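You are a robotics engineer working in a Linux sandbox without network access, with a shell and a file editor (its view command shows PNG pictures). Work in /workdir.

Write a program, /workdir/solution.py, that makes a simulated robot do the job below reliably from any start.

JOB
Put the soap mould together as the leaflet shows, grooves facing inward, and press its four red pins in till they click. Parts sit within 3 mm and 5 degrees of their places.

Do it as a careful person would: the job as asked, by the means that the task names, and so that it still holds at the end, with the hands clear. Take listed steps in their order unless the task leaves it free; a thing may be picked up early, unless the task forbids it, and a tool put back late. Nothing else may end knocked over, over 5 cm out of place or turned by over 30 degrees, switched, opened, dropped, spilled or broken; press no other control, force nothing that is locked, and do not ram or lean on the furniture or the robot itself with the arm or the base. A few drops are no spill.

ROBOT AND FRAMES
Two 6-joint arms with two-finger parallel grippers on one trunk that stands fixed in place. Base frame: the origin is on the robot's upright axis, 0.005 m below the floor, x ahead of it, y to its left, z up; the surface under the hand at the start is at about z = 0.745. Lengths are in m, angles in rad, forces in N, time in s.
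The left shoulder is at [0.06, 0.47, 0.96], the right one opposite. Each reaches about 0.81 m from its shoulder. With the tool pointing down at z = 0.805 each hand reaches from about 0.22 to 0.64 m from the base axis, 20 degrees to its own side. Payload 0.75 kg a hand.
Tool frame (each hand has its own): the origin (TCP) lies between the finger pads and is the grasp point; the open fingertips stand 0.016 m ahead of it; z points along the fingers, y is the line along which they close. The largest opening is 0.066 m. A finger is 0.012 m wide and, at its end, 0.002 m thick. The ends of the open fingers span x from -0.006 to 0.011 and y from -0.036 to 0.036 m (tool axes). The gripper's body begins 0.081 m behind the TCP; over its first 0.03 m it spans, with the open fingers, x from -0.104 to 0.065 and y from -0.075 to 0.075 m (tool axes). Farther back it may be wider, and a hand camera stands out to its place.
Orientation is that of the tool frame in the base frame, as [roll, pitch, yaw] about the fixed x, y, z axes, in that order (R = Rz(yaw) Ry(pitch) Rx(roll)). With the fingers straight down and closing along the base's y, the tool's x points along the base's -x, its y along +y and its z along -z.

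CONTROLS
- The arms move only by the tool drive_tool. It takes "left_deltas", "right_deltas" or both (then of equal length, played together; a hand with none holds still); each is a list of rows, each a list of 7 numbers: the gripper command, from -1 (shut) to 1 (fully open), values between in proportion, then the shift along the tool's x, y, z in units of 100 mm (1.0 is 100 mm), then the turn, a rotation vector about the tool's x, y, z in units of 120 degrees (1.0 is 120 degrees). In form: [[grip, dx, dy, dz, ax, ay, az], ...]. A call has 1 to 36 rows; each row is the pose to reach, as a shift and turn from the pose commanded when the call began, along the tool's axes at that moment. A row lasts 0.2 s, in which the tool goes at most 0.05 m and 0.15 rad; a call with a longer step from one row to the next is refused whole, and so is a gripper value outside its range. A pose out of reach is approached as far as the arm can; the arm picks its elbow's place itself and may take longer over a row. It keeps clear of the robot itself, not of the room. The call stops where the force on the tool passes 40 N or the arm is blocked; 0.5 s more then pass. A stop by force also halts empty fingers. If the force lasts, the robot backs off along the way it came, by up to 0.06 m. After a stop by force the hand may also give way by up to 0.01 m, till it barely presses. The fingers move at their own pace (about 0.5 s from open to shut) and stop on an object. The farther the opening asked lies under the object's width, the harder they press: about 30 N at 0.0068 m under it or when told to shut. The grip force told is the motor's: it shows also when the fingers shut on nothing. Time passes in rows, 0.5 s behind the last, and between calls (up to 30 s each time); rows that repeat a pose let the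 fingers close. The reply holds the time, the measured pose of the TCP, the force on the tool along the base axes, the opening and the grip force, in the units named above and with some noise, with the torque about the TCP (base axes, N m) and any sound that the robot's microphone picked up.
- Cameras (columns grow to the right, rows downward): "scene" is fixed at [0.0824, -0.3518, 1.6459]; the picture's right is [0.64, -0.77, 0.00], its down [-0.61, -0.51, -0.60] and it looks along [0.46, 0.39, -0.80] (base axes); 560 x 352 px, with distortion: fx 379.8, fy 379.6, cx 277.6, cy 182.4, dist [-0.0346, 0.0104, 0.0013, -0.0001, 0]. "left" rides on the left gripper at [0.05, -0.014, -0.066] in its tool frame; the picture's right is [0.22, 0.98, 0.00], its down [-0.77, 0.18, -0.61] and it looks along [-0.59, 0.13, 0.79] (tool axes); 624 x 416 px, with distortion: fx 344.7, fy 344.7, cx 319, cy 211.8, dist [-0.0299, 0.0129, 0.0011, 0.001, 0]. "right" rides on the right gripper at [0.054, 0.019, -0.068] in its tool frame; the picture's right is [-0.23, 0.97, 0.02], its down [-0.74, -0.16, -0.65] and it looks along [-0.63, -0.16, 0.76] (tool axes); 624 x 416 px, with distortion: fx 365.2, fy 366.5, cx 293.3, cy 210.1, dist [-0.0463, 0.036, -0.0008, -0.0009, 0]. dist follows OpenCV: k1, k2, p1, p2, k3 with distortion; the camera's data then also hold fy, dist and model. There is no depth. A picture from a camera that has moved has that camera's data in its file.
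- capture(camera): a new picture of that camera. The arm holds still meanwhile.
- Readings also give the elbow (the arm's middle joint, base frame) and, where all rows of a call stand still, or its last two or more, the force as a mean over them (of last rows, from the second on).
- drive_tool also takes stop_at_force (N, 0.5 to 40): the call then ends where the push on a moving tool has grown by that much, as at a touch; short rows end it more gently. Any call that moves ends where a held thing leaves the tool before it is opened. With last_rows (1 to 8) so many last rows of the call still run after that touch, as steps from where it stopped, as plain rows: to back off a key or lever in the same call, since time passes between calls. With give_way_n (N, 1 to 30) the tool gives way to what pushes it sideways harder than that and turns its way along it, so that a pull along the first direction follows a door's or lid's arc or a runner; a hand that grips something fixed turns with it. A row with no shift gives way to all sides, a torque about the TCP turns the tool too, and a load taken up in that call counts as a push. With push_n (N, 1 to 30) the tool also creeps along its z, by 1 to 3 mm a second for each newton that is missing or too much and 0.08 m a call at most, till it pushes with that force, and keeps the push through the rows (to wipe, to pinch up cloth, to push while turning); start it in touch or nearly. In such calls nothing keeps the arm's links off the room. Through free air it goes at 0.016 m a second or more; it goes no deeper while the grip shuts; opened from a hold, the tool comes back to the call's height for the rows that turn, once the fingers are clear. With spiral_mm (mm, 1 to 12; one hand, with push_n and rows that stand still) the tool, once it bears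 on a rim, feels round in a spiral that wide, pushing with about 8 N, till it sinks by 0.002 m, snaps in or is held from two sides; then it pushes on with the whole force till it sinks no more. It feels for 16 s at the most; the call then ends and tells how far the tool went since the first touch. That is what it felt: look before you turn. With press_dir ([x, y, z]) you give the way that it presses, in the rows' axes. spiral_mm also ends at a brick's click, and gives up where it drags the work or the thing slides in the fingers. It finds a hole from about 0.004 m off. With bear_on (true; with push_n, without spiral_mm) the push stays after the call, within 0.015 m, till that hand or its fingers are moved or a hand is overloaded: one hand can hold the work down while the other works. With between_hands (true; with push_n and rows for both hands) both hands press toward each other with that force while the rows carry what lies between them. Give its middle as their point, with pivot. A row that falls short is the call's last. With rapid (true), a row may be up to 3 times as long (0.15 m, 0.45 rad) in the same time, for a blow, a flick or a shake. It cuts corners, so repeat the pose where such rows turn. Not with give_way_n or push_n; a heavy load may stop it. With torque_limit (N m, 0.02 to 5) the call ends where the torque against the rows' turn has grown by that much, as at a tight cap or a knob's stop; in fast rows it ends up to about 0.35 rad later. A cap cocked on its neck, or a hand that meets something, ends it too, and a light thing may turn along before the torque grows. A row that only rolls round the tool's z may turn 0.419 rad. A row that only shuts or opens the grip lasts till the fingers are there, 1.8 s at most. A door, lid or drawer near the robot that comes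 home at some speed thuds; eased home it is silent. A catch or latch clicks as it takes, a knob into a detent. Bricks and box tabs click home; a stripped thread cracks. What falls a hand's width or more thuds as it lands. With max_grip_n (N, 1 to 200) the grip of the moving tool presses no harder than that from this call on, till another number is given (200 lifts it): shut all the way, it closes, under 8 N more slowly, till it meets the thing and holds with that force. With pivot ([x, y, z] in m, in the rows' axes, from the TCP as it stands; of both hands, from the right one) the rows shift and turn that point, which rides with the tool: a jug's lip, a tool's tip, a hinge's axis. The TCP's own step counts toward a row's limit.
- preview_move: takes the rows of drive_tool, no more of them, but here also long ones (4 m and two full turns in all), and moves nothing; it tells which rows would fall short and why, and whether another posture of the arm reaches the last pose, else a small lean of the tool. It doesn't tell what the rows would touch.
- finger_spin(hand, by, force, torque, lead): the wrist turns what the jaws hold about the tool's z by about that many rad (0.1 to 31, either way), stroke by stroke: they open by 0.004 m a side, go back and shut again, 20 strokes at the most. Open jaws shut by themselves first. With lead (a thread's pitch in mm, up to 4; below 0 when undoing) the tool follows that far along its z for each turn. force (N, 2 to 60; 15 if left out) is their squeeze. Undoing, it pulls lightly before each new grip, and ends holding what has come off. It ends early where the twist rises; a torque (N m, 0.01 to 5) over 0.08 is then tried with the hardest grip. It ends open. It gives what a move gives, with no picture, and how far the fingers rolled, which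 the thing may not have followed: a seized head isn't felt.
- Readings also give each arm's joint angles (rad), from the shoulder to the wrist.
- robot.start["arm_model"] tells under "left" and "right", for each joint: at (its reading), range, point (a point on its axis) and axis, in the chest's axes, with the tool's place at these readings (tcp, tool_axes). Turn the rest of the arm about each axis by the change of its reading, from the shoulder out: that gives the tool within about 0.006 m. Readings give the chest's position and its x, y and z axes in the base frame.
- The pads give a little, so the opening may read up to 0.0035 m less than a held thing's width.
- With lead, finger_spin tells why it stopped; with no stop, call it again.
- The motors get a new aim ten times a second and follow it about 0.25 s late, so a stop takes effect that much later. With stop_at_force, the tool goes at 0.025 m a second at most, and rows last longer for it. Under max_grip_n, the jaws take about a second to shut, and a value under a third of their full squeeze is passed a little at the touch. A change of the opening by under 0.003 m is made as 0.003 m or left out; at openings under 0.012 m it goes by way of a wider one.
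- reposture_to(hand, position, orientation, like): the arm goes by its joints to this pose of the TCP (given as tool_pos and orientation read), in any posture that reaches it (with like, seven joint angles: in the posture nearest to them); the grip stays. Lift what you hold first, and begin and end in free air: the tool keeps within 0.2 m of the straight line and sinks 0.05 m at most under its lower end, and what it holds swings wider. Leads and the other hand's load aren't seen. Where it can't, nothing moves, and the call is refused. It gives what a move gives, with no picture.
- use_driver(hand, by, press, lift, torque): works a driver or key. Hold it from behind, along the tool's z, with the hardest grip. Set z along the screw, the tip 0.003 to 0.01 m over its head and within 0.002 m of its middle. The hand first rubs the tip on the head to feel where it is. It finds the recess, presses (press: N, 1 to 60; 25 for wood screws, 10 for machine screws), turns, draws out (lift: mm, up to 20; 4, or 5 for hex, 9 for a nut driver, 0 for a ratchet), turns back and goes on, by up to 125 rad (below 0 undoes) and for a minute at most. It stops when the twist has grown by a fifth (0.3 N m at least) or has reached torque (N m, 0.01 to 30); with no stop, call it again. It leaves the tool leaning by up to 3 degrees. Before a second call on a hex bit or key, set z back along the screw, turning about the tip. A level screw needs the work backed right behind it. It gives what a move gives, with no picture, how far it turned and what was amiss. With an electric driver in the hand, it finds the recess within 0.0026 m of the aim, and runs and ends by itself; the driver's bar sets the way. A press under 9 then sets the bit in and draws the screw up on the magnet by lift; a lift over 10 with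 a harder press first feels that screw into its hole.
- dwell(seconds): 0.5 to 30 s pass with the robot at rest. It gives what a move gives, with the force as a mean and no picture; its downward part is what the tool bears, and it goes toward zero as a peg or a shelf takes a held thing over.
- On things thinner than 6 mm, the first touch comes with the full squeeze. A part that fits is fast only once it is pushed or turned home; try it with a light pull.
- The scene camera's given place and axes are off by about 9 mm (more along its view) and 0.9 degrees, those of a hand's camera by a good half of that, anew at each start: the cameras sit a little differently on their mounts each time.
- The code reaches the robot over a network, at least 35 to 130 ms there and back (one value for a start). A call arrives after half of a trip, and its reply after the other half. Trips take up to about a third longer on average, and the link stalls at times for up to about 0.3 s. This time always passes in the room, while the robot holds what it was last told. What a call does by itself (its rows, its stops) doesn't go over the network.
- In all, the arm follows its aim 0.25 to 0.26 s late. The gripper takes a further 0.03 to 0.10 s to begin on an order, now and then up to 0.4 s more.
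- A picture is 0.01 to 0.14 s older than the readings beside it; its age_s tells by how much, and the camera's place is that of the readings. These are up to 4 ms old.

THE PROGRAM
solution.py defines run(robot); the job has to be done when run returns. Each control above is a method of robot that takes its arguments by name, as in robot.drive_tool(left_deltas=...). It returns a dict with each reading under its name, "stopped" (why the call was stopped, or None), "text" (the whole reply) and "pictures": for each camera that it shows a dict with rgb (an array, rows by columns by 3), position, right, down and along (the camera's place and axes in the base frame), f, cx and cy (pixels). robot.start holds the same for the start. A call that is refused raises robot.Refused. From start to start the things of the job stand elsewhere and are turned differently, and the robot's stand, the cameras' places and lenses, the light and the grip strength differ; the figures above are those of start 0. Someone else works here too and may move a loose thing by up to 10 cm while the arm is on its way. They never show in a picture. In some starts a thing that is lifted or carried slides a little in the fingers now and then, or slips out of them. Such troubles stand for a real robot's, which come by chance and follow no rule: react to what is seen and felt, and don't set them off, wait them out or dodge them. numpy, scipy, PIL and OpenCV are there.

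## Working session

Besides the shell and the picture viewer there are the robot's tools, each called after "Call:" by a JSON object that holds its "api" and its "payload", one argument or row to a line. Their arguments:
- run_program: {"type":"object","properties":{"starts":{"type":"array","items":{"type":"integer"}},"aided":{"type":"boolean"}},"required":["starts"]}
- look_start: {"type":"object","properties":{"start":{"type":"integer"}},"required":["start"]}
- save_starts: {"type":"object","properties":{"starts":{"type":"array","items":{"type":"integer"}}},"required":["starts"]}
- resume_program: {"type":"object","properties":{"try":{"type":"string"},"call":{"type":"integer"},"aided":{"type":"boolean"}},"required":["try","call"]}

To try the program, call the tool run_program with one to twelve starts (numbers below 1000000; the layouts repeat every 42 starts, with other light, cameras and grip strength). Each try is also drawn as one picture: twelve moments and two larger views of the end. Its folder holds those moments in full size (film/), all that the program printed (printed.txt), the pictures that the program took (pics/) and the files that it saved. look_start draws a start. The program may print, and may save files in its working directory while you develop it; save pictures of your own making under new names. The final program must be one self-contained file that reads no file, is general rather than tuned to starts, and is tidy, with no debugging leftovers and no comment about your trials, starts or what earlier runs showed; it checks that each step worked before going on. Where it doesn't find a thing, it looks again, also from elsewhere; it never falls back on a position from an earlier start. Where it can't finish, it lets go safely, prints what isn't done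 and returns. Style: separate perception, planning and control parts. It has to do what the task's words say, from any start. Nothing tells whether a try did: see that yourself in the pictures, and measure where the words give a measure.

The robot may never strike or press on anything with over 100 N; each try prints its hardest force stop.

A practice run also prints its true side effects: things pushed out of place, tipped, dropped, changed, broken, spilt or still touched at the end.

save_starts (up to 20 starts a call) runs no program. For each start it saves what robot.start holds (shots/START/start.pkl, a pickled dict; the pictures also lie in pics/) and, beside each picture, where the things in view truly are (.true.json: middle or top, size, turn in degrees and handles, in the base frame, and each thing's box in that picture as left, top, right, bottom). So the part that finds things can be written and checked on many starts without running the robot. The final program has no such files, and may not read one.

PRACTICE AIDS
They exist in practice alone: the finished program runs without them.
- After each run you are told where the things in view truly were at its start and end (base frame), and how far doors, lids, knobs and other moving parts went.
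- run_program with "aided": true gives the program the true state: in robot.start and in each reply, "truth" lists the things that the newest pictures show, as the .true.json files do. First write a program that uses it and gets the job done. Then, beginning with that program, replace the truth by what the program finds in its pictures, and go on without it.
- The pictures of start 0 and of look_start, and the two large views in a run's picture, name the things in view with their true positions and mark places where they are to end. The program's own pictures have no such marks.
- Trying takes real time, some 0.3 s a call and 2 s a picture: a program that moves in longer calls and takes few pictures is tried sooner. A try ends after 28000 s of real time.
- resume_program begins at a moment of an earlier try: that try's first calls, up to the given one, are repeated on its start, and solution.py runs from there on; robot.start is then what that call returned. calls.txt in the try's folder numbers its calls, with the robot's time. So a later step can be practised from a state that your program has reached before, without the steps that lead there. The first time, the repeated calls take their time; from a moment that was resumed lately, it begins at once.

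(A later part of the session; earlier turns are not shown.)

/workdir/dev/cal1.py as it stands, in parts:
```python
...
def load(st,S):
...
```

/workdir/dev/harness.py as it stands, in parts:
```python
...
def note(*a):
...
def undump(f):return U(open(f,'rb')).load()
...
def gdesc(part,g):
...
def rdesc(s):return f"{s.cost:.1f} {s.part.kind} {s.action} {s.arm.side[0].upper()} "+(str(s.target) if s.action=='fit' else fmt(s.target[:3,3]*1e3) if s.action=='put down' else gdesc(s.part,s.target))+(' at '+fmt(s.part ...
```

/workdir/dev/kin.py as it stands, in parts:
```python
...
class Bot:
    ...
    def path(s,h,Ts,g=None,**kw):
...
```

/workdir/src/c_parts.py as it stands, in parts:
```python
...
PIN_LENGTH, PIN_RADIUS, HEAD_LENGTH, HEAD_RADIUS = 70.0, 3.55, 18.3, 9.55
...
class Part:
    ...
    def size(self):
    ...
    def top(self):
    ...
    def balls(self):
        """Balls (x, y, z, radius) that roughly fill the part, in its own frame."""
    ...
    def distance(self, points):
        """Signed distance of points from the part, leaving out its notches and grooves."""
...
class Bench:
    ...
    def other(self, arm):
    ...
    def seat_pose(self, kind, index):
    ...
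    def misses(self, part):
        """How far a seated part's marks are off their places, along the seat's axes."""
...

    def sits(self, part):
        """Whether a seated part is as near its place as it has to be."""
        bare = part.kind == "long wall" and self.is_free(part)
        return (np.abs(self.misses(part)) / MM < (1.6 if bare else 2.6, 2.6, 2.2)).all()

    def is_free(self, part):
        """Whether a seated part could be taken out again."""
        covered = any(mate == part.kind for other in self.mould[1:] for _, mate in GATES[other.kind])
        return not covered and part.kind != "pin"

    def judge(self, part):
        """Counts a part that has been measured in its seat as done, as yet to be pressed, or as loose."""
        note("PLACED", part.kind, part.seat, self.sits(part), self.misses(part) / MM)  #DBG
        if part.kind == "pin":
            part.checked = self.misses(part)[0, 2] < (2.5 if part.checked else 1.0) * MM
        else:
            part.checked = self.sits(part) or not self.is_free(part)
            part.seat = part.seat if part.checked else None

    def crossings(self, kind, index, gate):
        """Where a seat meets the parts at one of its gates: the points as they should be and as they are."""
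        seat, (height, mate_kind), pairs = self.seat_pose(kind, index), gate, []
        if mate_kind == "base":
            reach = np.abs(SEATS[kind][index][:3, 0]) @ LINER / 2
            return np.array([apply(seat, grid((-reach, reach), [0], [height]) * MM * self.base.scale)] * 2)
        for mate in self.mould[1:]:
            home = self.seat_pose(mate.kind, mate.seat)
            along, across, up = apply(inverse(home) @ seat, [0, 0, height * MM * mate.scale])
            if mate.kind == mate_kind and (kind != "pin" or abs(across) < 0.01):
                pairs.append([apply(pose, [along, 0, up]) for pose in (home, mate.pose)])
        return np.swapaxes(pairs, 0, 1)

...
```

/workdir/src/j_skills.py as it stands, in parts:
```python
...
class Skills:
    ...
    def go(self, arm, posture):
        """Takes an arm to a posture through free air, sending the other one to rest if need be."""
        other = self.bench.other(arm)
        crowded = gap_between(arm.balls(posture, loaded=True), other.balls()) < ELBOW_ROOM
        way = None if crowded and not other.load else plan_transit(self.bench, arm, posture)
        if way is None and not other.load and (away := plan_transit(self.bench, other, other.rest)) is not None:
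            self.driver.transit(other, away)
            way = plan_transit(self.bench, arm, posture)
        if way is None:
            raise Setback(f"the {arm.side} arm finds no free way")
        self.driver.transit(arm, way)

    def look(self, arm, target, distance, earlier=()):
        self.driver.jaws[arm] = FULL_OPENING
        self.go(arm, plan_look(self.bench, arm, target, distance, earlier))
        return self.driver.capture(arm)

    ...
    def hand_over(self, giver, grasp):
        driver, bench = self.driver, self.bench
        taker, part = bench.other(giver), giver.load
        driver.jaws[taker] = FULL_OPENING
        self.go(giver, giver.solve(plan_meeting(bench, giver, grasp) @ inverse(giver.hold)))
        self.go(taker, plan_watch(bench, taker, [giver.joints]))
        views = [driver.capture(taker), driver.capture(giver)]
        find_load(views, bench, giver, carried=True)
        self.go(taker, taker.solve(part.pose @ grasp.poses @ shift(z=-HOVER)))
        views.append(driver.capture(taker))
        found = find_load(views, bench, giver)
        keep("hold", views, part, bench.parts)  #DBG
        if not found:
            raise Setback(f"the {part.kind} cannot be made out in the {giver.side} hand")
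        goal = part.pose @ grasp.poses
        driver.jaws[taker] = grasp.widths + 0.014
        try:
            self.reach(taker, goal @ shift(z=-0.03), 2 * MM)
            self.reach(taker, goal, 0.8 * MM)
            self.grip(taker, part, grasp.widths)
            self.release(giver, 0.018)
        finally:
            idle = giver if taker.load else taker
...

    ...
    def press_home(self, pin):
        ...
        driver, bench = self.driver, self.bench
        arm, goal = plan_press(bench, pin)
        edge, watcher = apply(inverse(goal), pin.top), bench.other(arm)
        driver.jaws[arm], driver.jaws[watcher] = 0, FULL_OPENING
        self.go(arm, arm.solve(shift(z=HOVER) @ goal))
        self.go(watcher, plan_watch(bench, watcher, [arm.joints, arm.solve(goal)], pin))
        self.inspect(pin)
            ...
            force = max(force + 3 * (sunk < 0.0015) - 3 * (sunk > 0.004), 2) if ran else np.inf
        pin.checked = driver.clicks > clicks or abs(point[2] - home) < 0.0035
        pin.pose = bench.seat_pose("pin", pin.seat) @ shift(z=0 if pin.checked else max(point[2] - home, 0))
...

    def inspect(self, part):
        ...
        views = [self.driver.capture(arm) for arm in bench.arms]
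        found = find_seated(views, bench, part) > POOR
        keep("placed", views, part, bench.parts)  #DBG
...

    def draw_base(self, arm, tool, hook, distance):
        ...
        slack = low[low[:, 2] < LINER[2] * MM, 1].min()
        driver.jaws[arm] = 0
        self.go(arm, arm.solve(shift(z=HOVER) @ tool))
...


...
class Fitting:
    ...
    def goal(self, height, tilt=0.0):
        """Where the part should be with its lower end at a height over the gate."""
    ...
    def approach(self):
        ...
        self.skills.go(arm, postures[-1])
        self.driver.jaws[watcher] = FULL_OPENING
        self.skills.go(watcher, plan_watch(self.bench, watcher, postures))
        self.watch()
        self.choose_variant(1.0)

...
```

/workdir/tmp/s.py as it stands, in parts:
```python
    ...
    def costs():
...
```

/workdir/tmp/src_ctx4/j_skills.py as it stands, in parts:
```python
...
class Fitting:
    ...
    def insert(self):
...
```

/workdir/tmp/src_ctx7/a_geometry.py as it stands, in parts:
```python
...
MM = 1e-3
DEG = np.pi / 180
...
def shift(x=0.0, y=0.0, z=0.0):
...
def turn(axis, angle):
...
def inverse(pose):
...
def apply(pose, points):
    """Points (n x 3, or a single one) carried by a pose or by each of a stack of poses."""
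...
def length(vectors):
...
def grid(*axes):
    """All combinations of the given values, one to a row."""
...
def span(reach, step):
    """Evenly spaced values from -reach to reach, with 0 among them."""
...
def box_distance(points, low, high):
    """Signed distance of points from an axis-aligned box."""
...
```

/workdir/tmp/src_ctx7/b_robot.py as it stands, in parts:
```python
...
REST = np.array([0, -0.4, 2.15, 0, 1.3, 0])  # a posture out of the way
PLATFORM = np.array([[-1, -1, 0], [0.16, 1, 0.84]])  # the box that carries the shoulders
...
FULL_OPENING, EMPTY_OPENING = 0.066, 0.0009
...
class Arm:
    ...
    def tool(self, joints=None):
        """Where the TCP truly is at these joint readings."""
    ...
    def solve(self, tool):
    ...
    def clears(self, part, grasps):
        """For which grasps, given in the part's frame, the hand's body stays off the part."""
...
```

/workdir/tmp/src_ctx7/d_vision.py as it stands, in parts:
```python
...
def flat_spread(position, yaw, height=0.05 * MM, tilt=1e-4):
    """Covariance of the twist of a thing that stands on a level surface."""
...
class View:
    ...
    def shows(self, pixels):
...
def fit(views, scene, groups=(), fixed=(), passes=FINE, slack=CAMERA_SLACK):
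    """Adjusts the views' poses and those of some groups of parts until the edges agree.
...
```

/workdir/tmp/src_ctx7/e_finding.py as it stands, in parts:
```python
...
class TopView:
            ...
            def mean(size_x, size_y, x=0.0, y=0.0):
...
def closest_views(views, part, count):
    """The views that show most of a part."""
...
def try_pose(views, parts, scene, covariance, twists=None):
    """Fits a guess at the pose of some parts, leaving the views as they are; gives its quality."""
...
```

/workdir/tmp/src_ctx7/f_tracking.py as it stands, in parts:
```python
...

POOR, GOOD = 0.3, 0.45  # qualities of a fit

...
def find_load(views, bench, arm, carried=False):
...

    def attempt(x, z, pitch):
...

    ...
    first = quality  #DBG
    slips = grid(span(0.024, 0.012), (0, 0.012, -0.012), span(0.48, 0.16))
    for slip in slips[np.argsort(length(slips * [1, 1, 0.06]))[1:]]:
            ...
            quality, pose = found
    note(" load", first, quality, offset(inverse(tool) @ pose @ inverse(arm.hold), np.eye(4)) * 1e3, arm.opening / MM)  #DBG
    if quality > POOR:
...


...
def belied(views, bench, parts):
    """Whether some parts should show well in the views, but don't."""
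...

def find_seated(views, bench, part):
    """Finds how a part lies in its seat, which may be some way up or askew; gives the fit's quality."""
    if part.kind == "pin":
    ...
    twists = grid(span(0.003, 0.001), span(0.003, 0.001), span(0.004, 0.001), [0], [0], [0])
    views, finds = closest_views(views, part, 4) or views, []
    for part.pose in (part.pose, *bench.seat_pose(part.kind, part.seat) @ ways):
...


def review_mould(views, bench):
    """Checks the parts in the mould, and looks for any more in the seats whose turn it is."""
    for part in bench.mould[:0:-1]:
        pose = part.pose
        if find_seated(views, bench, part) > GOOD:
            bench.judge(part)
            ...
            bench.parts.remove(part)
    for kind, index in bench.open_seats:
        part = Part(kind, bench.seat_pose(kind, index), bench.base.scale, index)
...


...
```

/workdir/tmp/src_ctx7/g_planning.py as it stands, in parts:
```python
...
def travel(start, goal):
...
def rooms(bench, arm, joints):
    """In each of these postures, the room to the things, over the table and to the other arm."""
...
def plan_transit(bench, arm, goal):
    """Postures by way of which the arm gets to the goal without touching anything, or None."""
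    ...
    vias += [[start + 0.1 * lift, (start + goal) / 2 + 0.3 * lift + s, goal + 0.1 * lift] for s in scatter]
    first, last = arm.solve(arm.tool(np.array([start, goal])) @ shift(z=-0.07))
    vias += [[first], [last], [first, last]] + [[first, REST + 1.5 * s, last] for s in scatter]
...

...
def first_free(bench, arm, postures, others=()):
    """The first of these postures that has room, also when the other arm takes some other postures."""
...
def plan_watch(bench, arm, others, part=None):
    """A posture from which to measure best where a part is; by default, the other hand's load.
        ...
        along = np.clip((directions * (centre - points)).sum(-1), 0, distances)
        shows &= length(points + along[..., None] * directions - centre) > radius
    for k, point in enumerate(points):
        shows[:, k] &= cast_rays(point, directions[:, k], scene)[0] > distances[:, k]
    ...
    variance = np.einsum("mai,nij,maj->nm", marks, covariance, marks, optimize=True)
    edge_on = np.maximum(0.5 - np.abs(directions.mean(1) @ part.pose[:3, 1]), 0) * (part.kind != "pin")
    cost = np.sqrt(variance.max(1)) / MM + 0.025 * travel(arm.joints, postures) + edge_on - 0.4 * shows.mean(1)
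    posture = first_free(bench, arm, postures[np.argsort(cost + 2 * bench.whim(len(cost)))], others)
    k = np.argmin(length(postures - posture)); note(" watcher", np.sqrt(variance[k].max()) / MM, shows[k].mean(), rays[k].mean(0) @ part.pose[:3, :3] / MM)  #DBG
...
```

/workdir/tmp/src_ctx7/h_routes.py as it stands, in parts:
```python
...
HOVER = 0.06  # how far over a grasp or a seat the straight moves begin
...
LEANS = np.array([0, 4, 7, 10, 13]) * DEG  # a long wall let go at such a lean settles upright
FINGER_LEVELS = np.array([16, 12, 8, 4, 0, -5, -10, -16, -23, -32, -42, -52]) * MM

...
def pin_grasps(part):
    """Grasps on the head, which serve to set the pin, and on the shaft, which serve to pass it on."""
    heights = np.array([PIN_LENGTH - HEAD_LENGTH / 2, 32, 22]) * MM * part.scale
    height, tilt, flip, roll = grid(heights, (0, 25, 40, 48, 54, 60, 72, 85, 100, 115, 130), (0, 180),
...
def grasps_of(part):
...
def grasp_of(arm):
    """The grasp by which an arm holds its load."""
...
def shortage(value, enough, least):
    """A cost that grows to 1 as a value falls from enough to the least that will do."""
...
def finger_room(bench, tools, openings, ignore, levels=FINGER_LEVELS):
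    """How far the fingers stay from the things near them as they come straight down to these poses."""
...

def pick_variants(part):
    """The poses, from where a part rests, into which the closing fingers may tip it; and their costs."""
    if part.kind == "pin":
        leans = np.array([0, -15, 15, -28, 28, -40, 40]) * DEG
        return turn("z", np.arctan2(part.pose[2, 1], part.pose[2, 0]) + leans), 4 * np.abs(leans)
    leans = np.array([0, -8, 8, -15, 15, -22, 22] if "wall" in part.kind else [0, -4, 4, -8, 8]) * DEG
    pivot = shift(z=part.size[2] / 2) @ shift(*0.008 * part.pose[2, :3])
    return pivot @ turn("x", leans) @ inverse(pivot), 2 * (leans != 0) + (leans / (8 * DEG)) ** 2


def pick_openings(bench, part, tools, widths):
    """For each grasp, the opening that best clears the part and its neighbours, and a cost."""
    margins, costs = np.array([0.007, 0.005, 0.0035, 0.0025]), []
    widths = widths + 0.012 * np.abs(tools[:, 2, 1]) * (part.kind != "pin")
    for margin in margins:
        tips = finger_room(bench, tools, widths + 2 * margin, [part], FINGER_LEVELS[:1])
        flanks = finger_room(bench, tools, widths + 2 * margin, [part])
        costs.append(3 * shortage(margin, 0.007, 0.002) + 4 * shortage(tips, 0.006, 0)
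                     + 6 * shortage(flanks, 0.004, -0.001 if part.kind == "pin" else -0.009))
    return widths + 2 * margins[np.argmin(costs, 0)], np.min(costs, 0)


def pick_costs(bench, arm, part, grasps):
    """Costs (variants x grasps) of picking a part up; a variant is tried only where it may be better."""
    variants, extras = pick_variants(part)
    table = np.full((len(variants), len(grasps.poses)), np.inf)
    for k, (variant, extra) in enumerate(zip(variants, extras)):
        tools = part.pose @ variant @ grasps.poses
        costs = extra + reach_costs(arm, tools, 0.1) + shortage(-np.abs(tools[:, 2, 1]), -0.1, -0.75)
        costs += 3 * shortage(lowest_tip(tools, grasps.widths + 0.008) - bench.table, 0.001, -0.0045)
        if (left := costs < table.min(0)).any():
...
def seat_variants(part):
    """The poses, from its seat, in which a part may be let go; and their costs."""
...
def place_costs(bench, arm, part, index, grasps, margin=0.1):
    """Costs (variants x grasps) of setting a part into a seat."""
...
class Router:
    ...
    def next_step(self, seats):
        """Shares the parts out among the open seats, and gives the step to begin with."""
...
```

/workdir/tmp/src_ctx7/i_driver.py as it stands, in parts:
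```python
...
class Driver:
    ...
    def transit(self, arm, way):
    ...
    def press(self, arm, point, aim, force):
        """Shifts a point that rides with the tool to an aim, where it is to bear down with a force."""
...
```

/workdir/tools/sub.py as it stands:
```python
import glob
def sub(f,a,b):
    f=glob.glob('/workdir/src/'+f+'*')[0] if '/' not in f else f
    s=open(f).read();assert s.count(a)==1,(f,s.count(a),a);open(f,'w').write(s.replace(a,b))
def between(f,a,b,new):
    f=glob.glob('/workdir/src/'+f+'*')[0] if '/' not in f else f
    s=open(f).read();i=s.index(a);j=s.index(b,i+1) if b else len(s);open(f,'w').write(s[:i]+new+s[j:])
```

```bash
cd /workdir && export OPENBLAS_NUM_THREADS=1; cat > tmp/e.py <<'E'
exec(open('tools/sub.py').read())
between('g_','    first, last = arm.solve(arm.tool(np.array([start, goal]))','    ways = ','''    tools = arm.tool(np.array([start, goal]))
    exits = arm.solve(np.array([tools @ shift(z=-0.07), shift(-0.05, 0, 0.05) @ tools, shift(z=0.07) @ tools]))
    vias += [[first, last] for first in (start, *exits[:, 0]) for last in (*exits[:, 1], goal)]
    vias += [[first, REST + 1.5 * s, last] for first, last in exits[:2] for s in scatter]
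''')
sub('g_','''        shows &= length(points + along[..., None] * directions - centre) > radius
''','''        shows &= length(points + along[..., None] * directions - centre) > 1.15 * radius
''')
between('g_','    edge_on = ','    posture = first_free(','''    sight = directions.mean(1)
    grazing = np.maximum(0.5 - np.abs(sight @ part.pose[:3, 1]), 0) * (part.kind != "pin")
    grazing += 3 * np.maximum(0.62 - sight[:, 2], 0) * (part.kind == "long divider")  # white on white
    cost = np.sqrt(variance.max(1)) / MM + 0.025 * travel(arm.joints, postures) + grazing - 0.4 * shows.mean(1)
''')
sub('j_','''    def look(self, arm, target, distance, earlier=()):
        self.driver.jaws[arm] = FULL_OPENING
''','''    def stand_by(self, arm, postures, part=None):
        """Takes the free hand to where it can watch a part while the other arm takes some postures."""
        self.driver.jaws[arm] = arm.opening = FULL_OPENING
        self.go(arm, plan_watch(self.bench, arm, postures, part))

    def look(self, arm, target, distance, earlier=()):
        self.driver.jaws[arm] = arm.opening = FULL_OPENING
''')
sub('j_','''        driver.jaws[taker] = FULL_OPENING
''','')
sub('j_','self.go(taker, plan_watch(bench, taker, [giver.joints]))','self.stand_by(taker, [giver.joints])')
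sub('j_','driver.jaws[arm], driver.jaws[watcher] = 0, FULL_OPENING','driver.jaws[arm] = 0')
sub('j_','edge, watcher = apply(inverse(goal), pin.top), bench.other(arm)','edge = apply(inverse(goal), pin.top)')
sub('j_','self.go(watcher, plan_watch(bench, watcher, [arm.joints, arm.solve(goal)], pin))','self.stand_by(bench.other(arm), [arm.joints, arm.solve(goal)], pin)')
sub('j_','''        self.driver.jaws[watcher] = FULL_OPENING
        self.skills.go(watcher, plan_watch(self.bench, watcher, postures))
''','''        self.skills.stand_by(watcher, postures)
''')
between('f_','    slips = grid(span(0.024','    note(" load"','''    slips = grid(span(0.024 * carried, 0.012), span(0.012 * carried, 0.012), span(0.48, 0.16))
    for slip in slips[np.argsort(length(slips * [1, 1, 0.06]))[1:]]:
        if quality > GOOD and (part.kind != "pin" or length(slip[:2])):  # a pin's head fits at any slant
            continue
        found = attempt(*slip)
        if found[0] > max(quality, POOR) + 0.06:
            quality, pose = found
''')
E
python tmp/e.py; cat > tmp/p.py <<'E'
import sys;sys.path.insert(0,'dev')
import load
from load import *
load.note=lambda *a:0
def spy(bench,arm,goal):
    t=time.time();r=plan_transit(bench,arm,goal);print('transit',arm.side,goal.round(2),arm.tool(goal)[:3,3],rooms(bench,arm,np.array([arm.joints,goal]))*1e3,r is not None,time.time()-t);return r
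job=undump('runs/024_start16/ck_0128_setback.pkl');bench=job.bench;idx=1
arm=[a for a in bench.arms if a.load][0];part=arm.load;w=bench.other(arm)
V=seat_variants(part)[0];costs=place_costs(bench,arm,part,idx,grasp_of(arm),0.03)[:,0]
seat=bench.seat_pose(part.kind,idx);v=V[costs.argmin()]
spy(bench,arm,arm.solve(seat@shift(z=.075)@v@inverse(arm.hold)))
job=undump('runs/024_start10/ck_0390_step5.pkl');st=job.router.next_step([i for _,i in job.bench.due_seats])
variant = pick_variants(st.part)[0][pick_costs(job.bench, st.arm, st.part, st.target[None]).argmin()]
job=undump('runs/024_start10/ck_0392_setback.pkl');bench=job.bench;arm=bench.arms[0]
g=arm.solve(shift(z=HOVER) @ st.part.pose @ variant @ st.target.poses)
spy(bench,arm,g)
c,r=arm.balls(g)
print([(p.kind,round((p.distance(c)-r).min()*1e3),(p.distance(c)-r).argmin()) for p in bench.resting if (p.distance(c)-r).min()<.04],(box_distance(c,*PLATFORM)-r).min())
E
python tmp/p.py
```

```text
transit left [-0.87  0.73  1.11 -0.12  1.06  0.54] [0.42 0.01 0.87] [[  8.64  22.83 579.6 ]
 [ 71.54  49.85 313.16]] True 0.08245730400085449
transit left [-0.78  0.25  2.13  0.09  0.98  0.12] [0.28 0.27 0.83] [[55.88 70.86 22.14]
 [39.45 17.58 10.1 ]] True 0.02276897430419922
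[('pin', 39, np.int64(3))] 0.06617357571476451
```

```bash
cd /workdir && export OPENBLAS_NUM_THREADS=1; cat >> tmp/p.py <<'E'
o=bench.other(arm);spy(bench,o,o.rest);print(o.joints,o.tool()[:3,3],arm.tool()[:3,3])
E
python tmp/p.py | tail -3; cat > tmp/e.py <<'E'
exec(open('tools/sub.py').read())
between('j_','        way = None if crowded','        if way is None:\n            raise','''        way = plan_transit(self.bench, arm, posture)
        if (crowded or way is None) and not other.load:
            if (away := plan_transit(self.bench, other, other.rest)) is not None:
                self.driver.transit(other, away)
                way = plan_transit(self.bench, arm, posture)
''')
between('c_','    def sits(self','    def is_free(','''    def sits(self, part):
        """Whether a seated part is near enough its place; all but bare long walls are held in it if down."""
        bare = part.kind == "long wall" and self.is_free(part)
        return (np.abs(self.misses(part)) / MM < ((1.6, 2.6, 2.4) if bare else (5, 5, 2.4))).all()

''')
between('c_','        if part.kind == "pin":\n            part.checked','    def crossings(','''        if part.kind == "pin":
            *aside, height = self.misses(part)[0] / MM
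            stays = length(aside) < 5
            part.checked = stays and height < (2.5 if part.checked else 1.0)
        else:
            stays = part.checked = self.sits(part) or not self.is_free(part)
        part.seat = part.seat if stays else None

''')
sub('f_','POOR, GOOD = 0.3, 0.45  # qualities of a fit','FAINT, POOR, GOOD = 0.24, 0.3, 0.45  # qualities of a fit')
sub('f_','''"""Finds how a part lies in its seat, which may be some way up or askew; gives the fit's quality."""''','''"""Tells whether a part is at its seat, and finds how it lies there: maybe some way up, or askew."""''')
between('f_','    views, finds = closest_views(views, part, 4)','def review_mould','''    views, before, finds = closest_views(views, part, 4) or views, part.pose, []
    covariance = flat_spread(1 * MM, 0.01, 2 * MM, 0.015)
    for part.pose in (before, *bench.seat_pose(part.kind, part.seat) @ ways):
        finds.append((try_pose(views, [part], bench.parts, covariance, twists) - 0.04 * bool(finds), part.pose))
    quality, part.pose = max(finds, key=lambda find: find[0])
    note("  seated", part.kind, part.seat, np.array([q for q, _ in finds]) * 100)  #DBG
    if quality < least:
        part.pose = before
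        return False
    fit(views, bench.parts, [([part], covariance)], [other for other in bench.mould if other is not part])
    return True


''')
sub('f_','def find_seated(views, bench, part):','def find_seated(views, bench, part, least=FAINT):')
between('f_','        pose = part.pose\n        if find_seated','    for kind, index in bench.open_seats','''        if find_seated(views, bench, part):
            bench.judge(part)
        elif not part.checked or bench.is_free(part) and belied(views, bench, [part]):
            bench.parts.remove(part)
''')
sub('f_','find_seated(views, bench, part) > GOOD:','find_seated(views, bench, part, POOR):')
sub('j_','found = find_seated(views, bench, part) > POOR','found = find_seated(views, bench, part)')
sub('j_','''        pin.checked = driver.clicks > clicks or''','''        if driver.clicks > clicks and force < 36:  # the catch takes a little short of home
            driver.press(arm, point, np.r_[pin.top[:2], point[2] - 0.002], force)
        pin.checked = driver.clicks > clicks or''')
between('h_','def pick_variants(part):','def pick_costs(','''def pick_variants(part):
    """The poses, from where a part rests, into which the closing fingers may turn it; and their costs."""
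    if part.kind == "pin":
        swivels, leans = np.vstack([grid([0], (0, -15, 15, -28, 28, -40, 40)),
                                    grid((-20, 20, -35, 35), (0, -12, 12))]).T * DEG
        pivot = inverse(part.pose) @ shift(*apply(part.pose, [0, 0, np.mean(SHAFT_HOLDS) * MM]))
        rolls = turn("z", np.arctan2(part.pose[2, 1], part.pose[2, 0]) + leans)
        return pivot @ turn("z", swivels) @ inverse(pivot) @ rolls, 4 * np.abs(leans) + 15 * np.abs(swivels)
    leans = np.array([0, -8, 8, -15, 15, -22, 22] if "wall" in part.kind else [0, -4, 4, -8, 8]) * DEG
    pivot = shift(z=part.size[2] / 2) @ shift(*0.008 * part.pose[2, :3])
    return pivot @ turn("x", leans) @ inverse(pivot), 2 * (leans != 0) + (leans / (8 * DEG)) ** 2


def pick_openings(bench, part, tools, widths):
    """For each grasp, the opening that best clears the part and its neighbours, and a cost."""
    margins, costs = np.array([0.007, 0.005, 0.0035, 0.0025]), []
    if part.kind == "pin":  # only its shaft swivels surely
        skew = np.abs(tools[:, :3, 1] @ part.pose[:3, 2])
        barred, widths = (skew > 0.1) & (widths > 0.01), widths + 0.026 * skew
    else:
        barred, widths = False, widths + 0.012 * np.abs(tools[:, 2, 1])
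    for margin in margins:
        tips = finger_room(bench, tools, widths + 2 * margin, [part], FINGER_LEVELS[:1])
        flanks = finger_room(bench, tools, widths + 2 * margin, [part])
        costs.append(3 * shortage(margin, 0.007, 0.002) + 4 * shortage(tips, 0.006, 0)
                     + 6 * shortage(flanks, 0.004, -0.003 if part.kind == "pin" else -0.009))
    return widths + 2 * margins[np.argmin(costs, 0)], np.where(barred, np.inf, np.min(costs, 0))


''')
sub('h_','np.array([PIN_LENGTH - HEAD_LENGTH / 2, 32, 22])','np.array([PIN_LENGTH - HEAD_LENGTH / 2, *SHAFT_HOLDS])')
sub('h_','FINGER_LEVELS = ','SHAFT_HOLDS = 32, 22  # where a pin may be taken by its shaft, in mm from its point\nFINGER_LEVELS = ')
E
python tmp/e.py; python tools/build.py; cat > tmp/p.py <<'E'
import sys;sys.path.insert(0,'dev')
from load import *
job=undump('runs/024_start6/ck_0668_setback.pkl');bench=job.bench;bench.setbacks=0
part=[p for p in bench.loose if p.kind=='pin'][0]
for arm in bench.arms:
    grasps=grasps_of(part);grasps=grasps[arm.clears(part,grasps.poses)];t=time.time()
    T=pick_costs(bench,arm,part,grasps);print(time.time()-t,T.min(1).round(1),[harness.gdesc(part,grasps[k]) for k in T.argmin(1)[np.isfinite(T.min(1))]])
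print(harness.rdesc(job.router.next_step([0])))
E
python tmp/p.py
```

```text
transit right [ 0.15 -0.4   2.15  0.    1.3   0.  ] [ 0.31 -0.43  1.01] [[ 29.54  34.01  22.14]
 [ 88.32 197.54 535.3 ]] False 0.4424319267272949
[ 1.34  0.78  1.34 -1.62  0.45 -1.49] [0.3  0.15 0.88] [0.3  0.26 0.88]
{}
2781 lines
0.13568687438964844 [inf inf inf inf inf inf inf inf inf inf inf inf inf inf inf inf inf inf inf] []
0.1038355827331543 [inf inf inf inf inf inf inf inf inf inf inf inf inf inf inf inf inf inf inf] []
   0    0.0  costs [999.0]Traceback (most recent call last):
  File "/workdir/tmp/p.py", line 8, in <module>
    print(harness.rdesc(job.router.next_step([0])))
                        ~~~~~~~~~~~~~~~~~~~~^^^^^
  File "/workdir/src/h_routes.py", line 333, in next_step
    raise Setback(f"there is no way to put in a {kind}")
load.Setback: there is no way to put in a pin
```

```bash
cd /workdir && ls && wc -l src/* && df -h . | tail -1 && ls runs | tail -30
```

```text
dev
pics
runs
shots
solution.py
src
start0
tmp
tools
   113 src/a_geometry.py
   128 src/b_robot.py
   347 src/c_parts.py
   296 src/d_vision.py
   334 src/e_finding.py
   168 src/f_tracking.py
   175 src/g_planning.py
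   390 src/h_routes.py
   220 src/i_driver.py
   397 src/j_skills.py
   186 src/k_job.py
  2754 total
/dev/vda        252G   19G   63G  24% /
017_start2
018_start2
019_start2
020_start0
020_start10
020_start12
020_start13
020_start14
020_start2
020_start3
020_start4
020_start5
020_start7
020_start8
020_start9
021_start10
022_start10
023_start10
024_start0
024_start10
024_start13
024_start14
024_start16
024_start2
024_start4
024_start5
024_start6
024_start7
024_start8
024_start9
```

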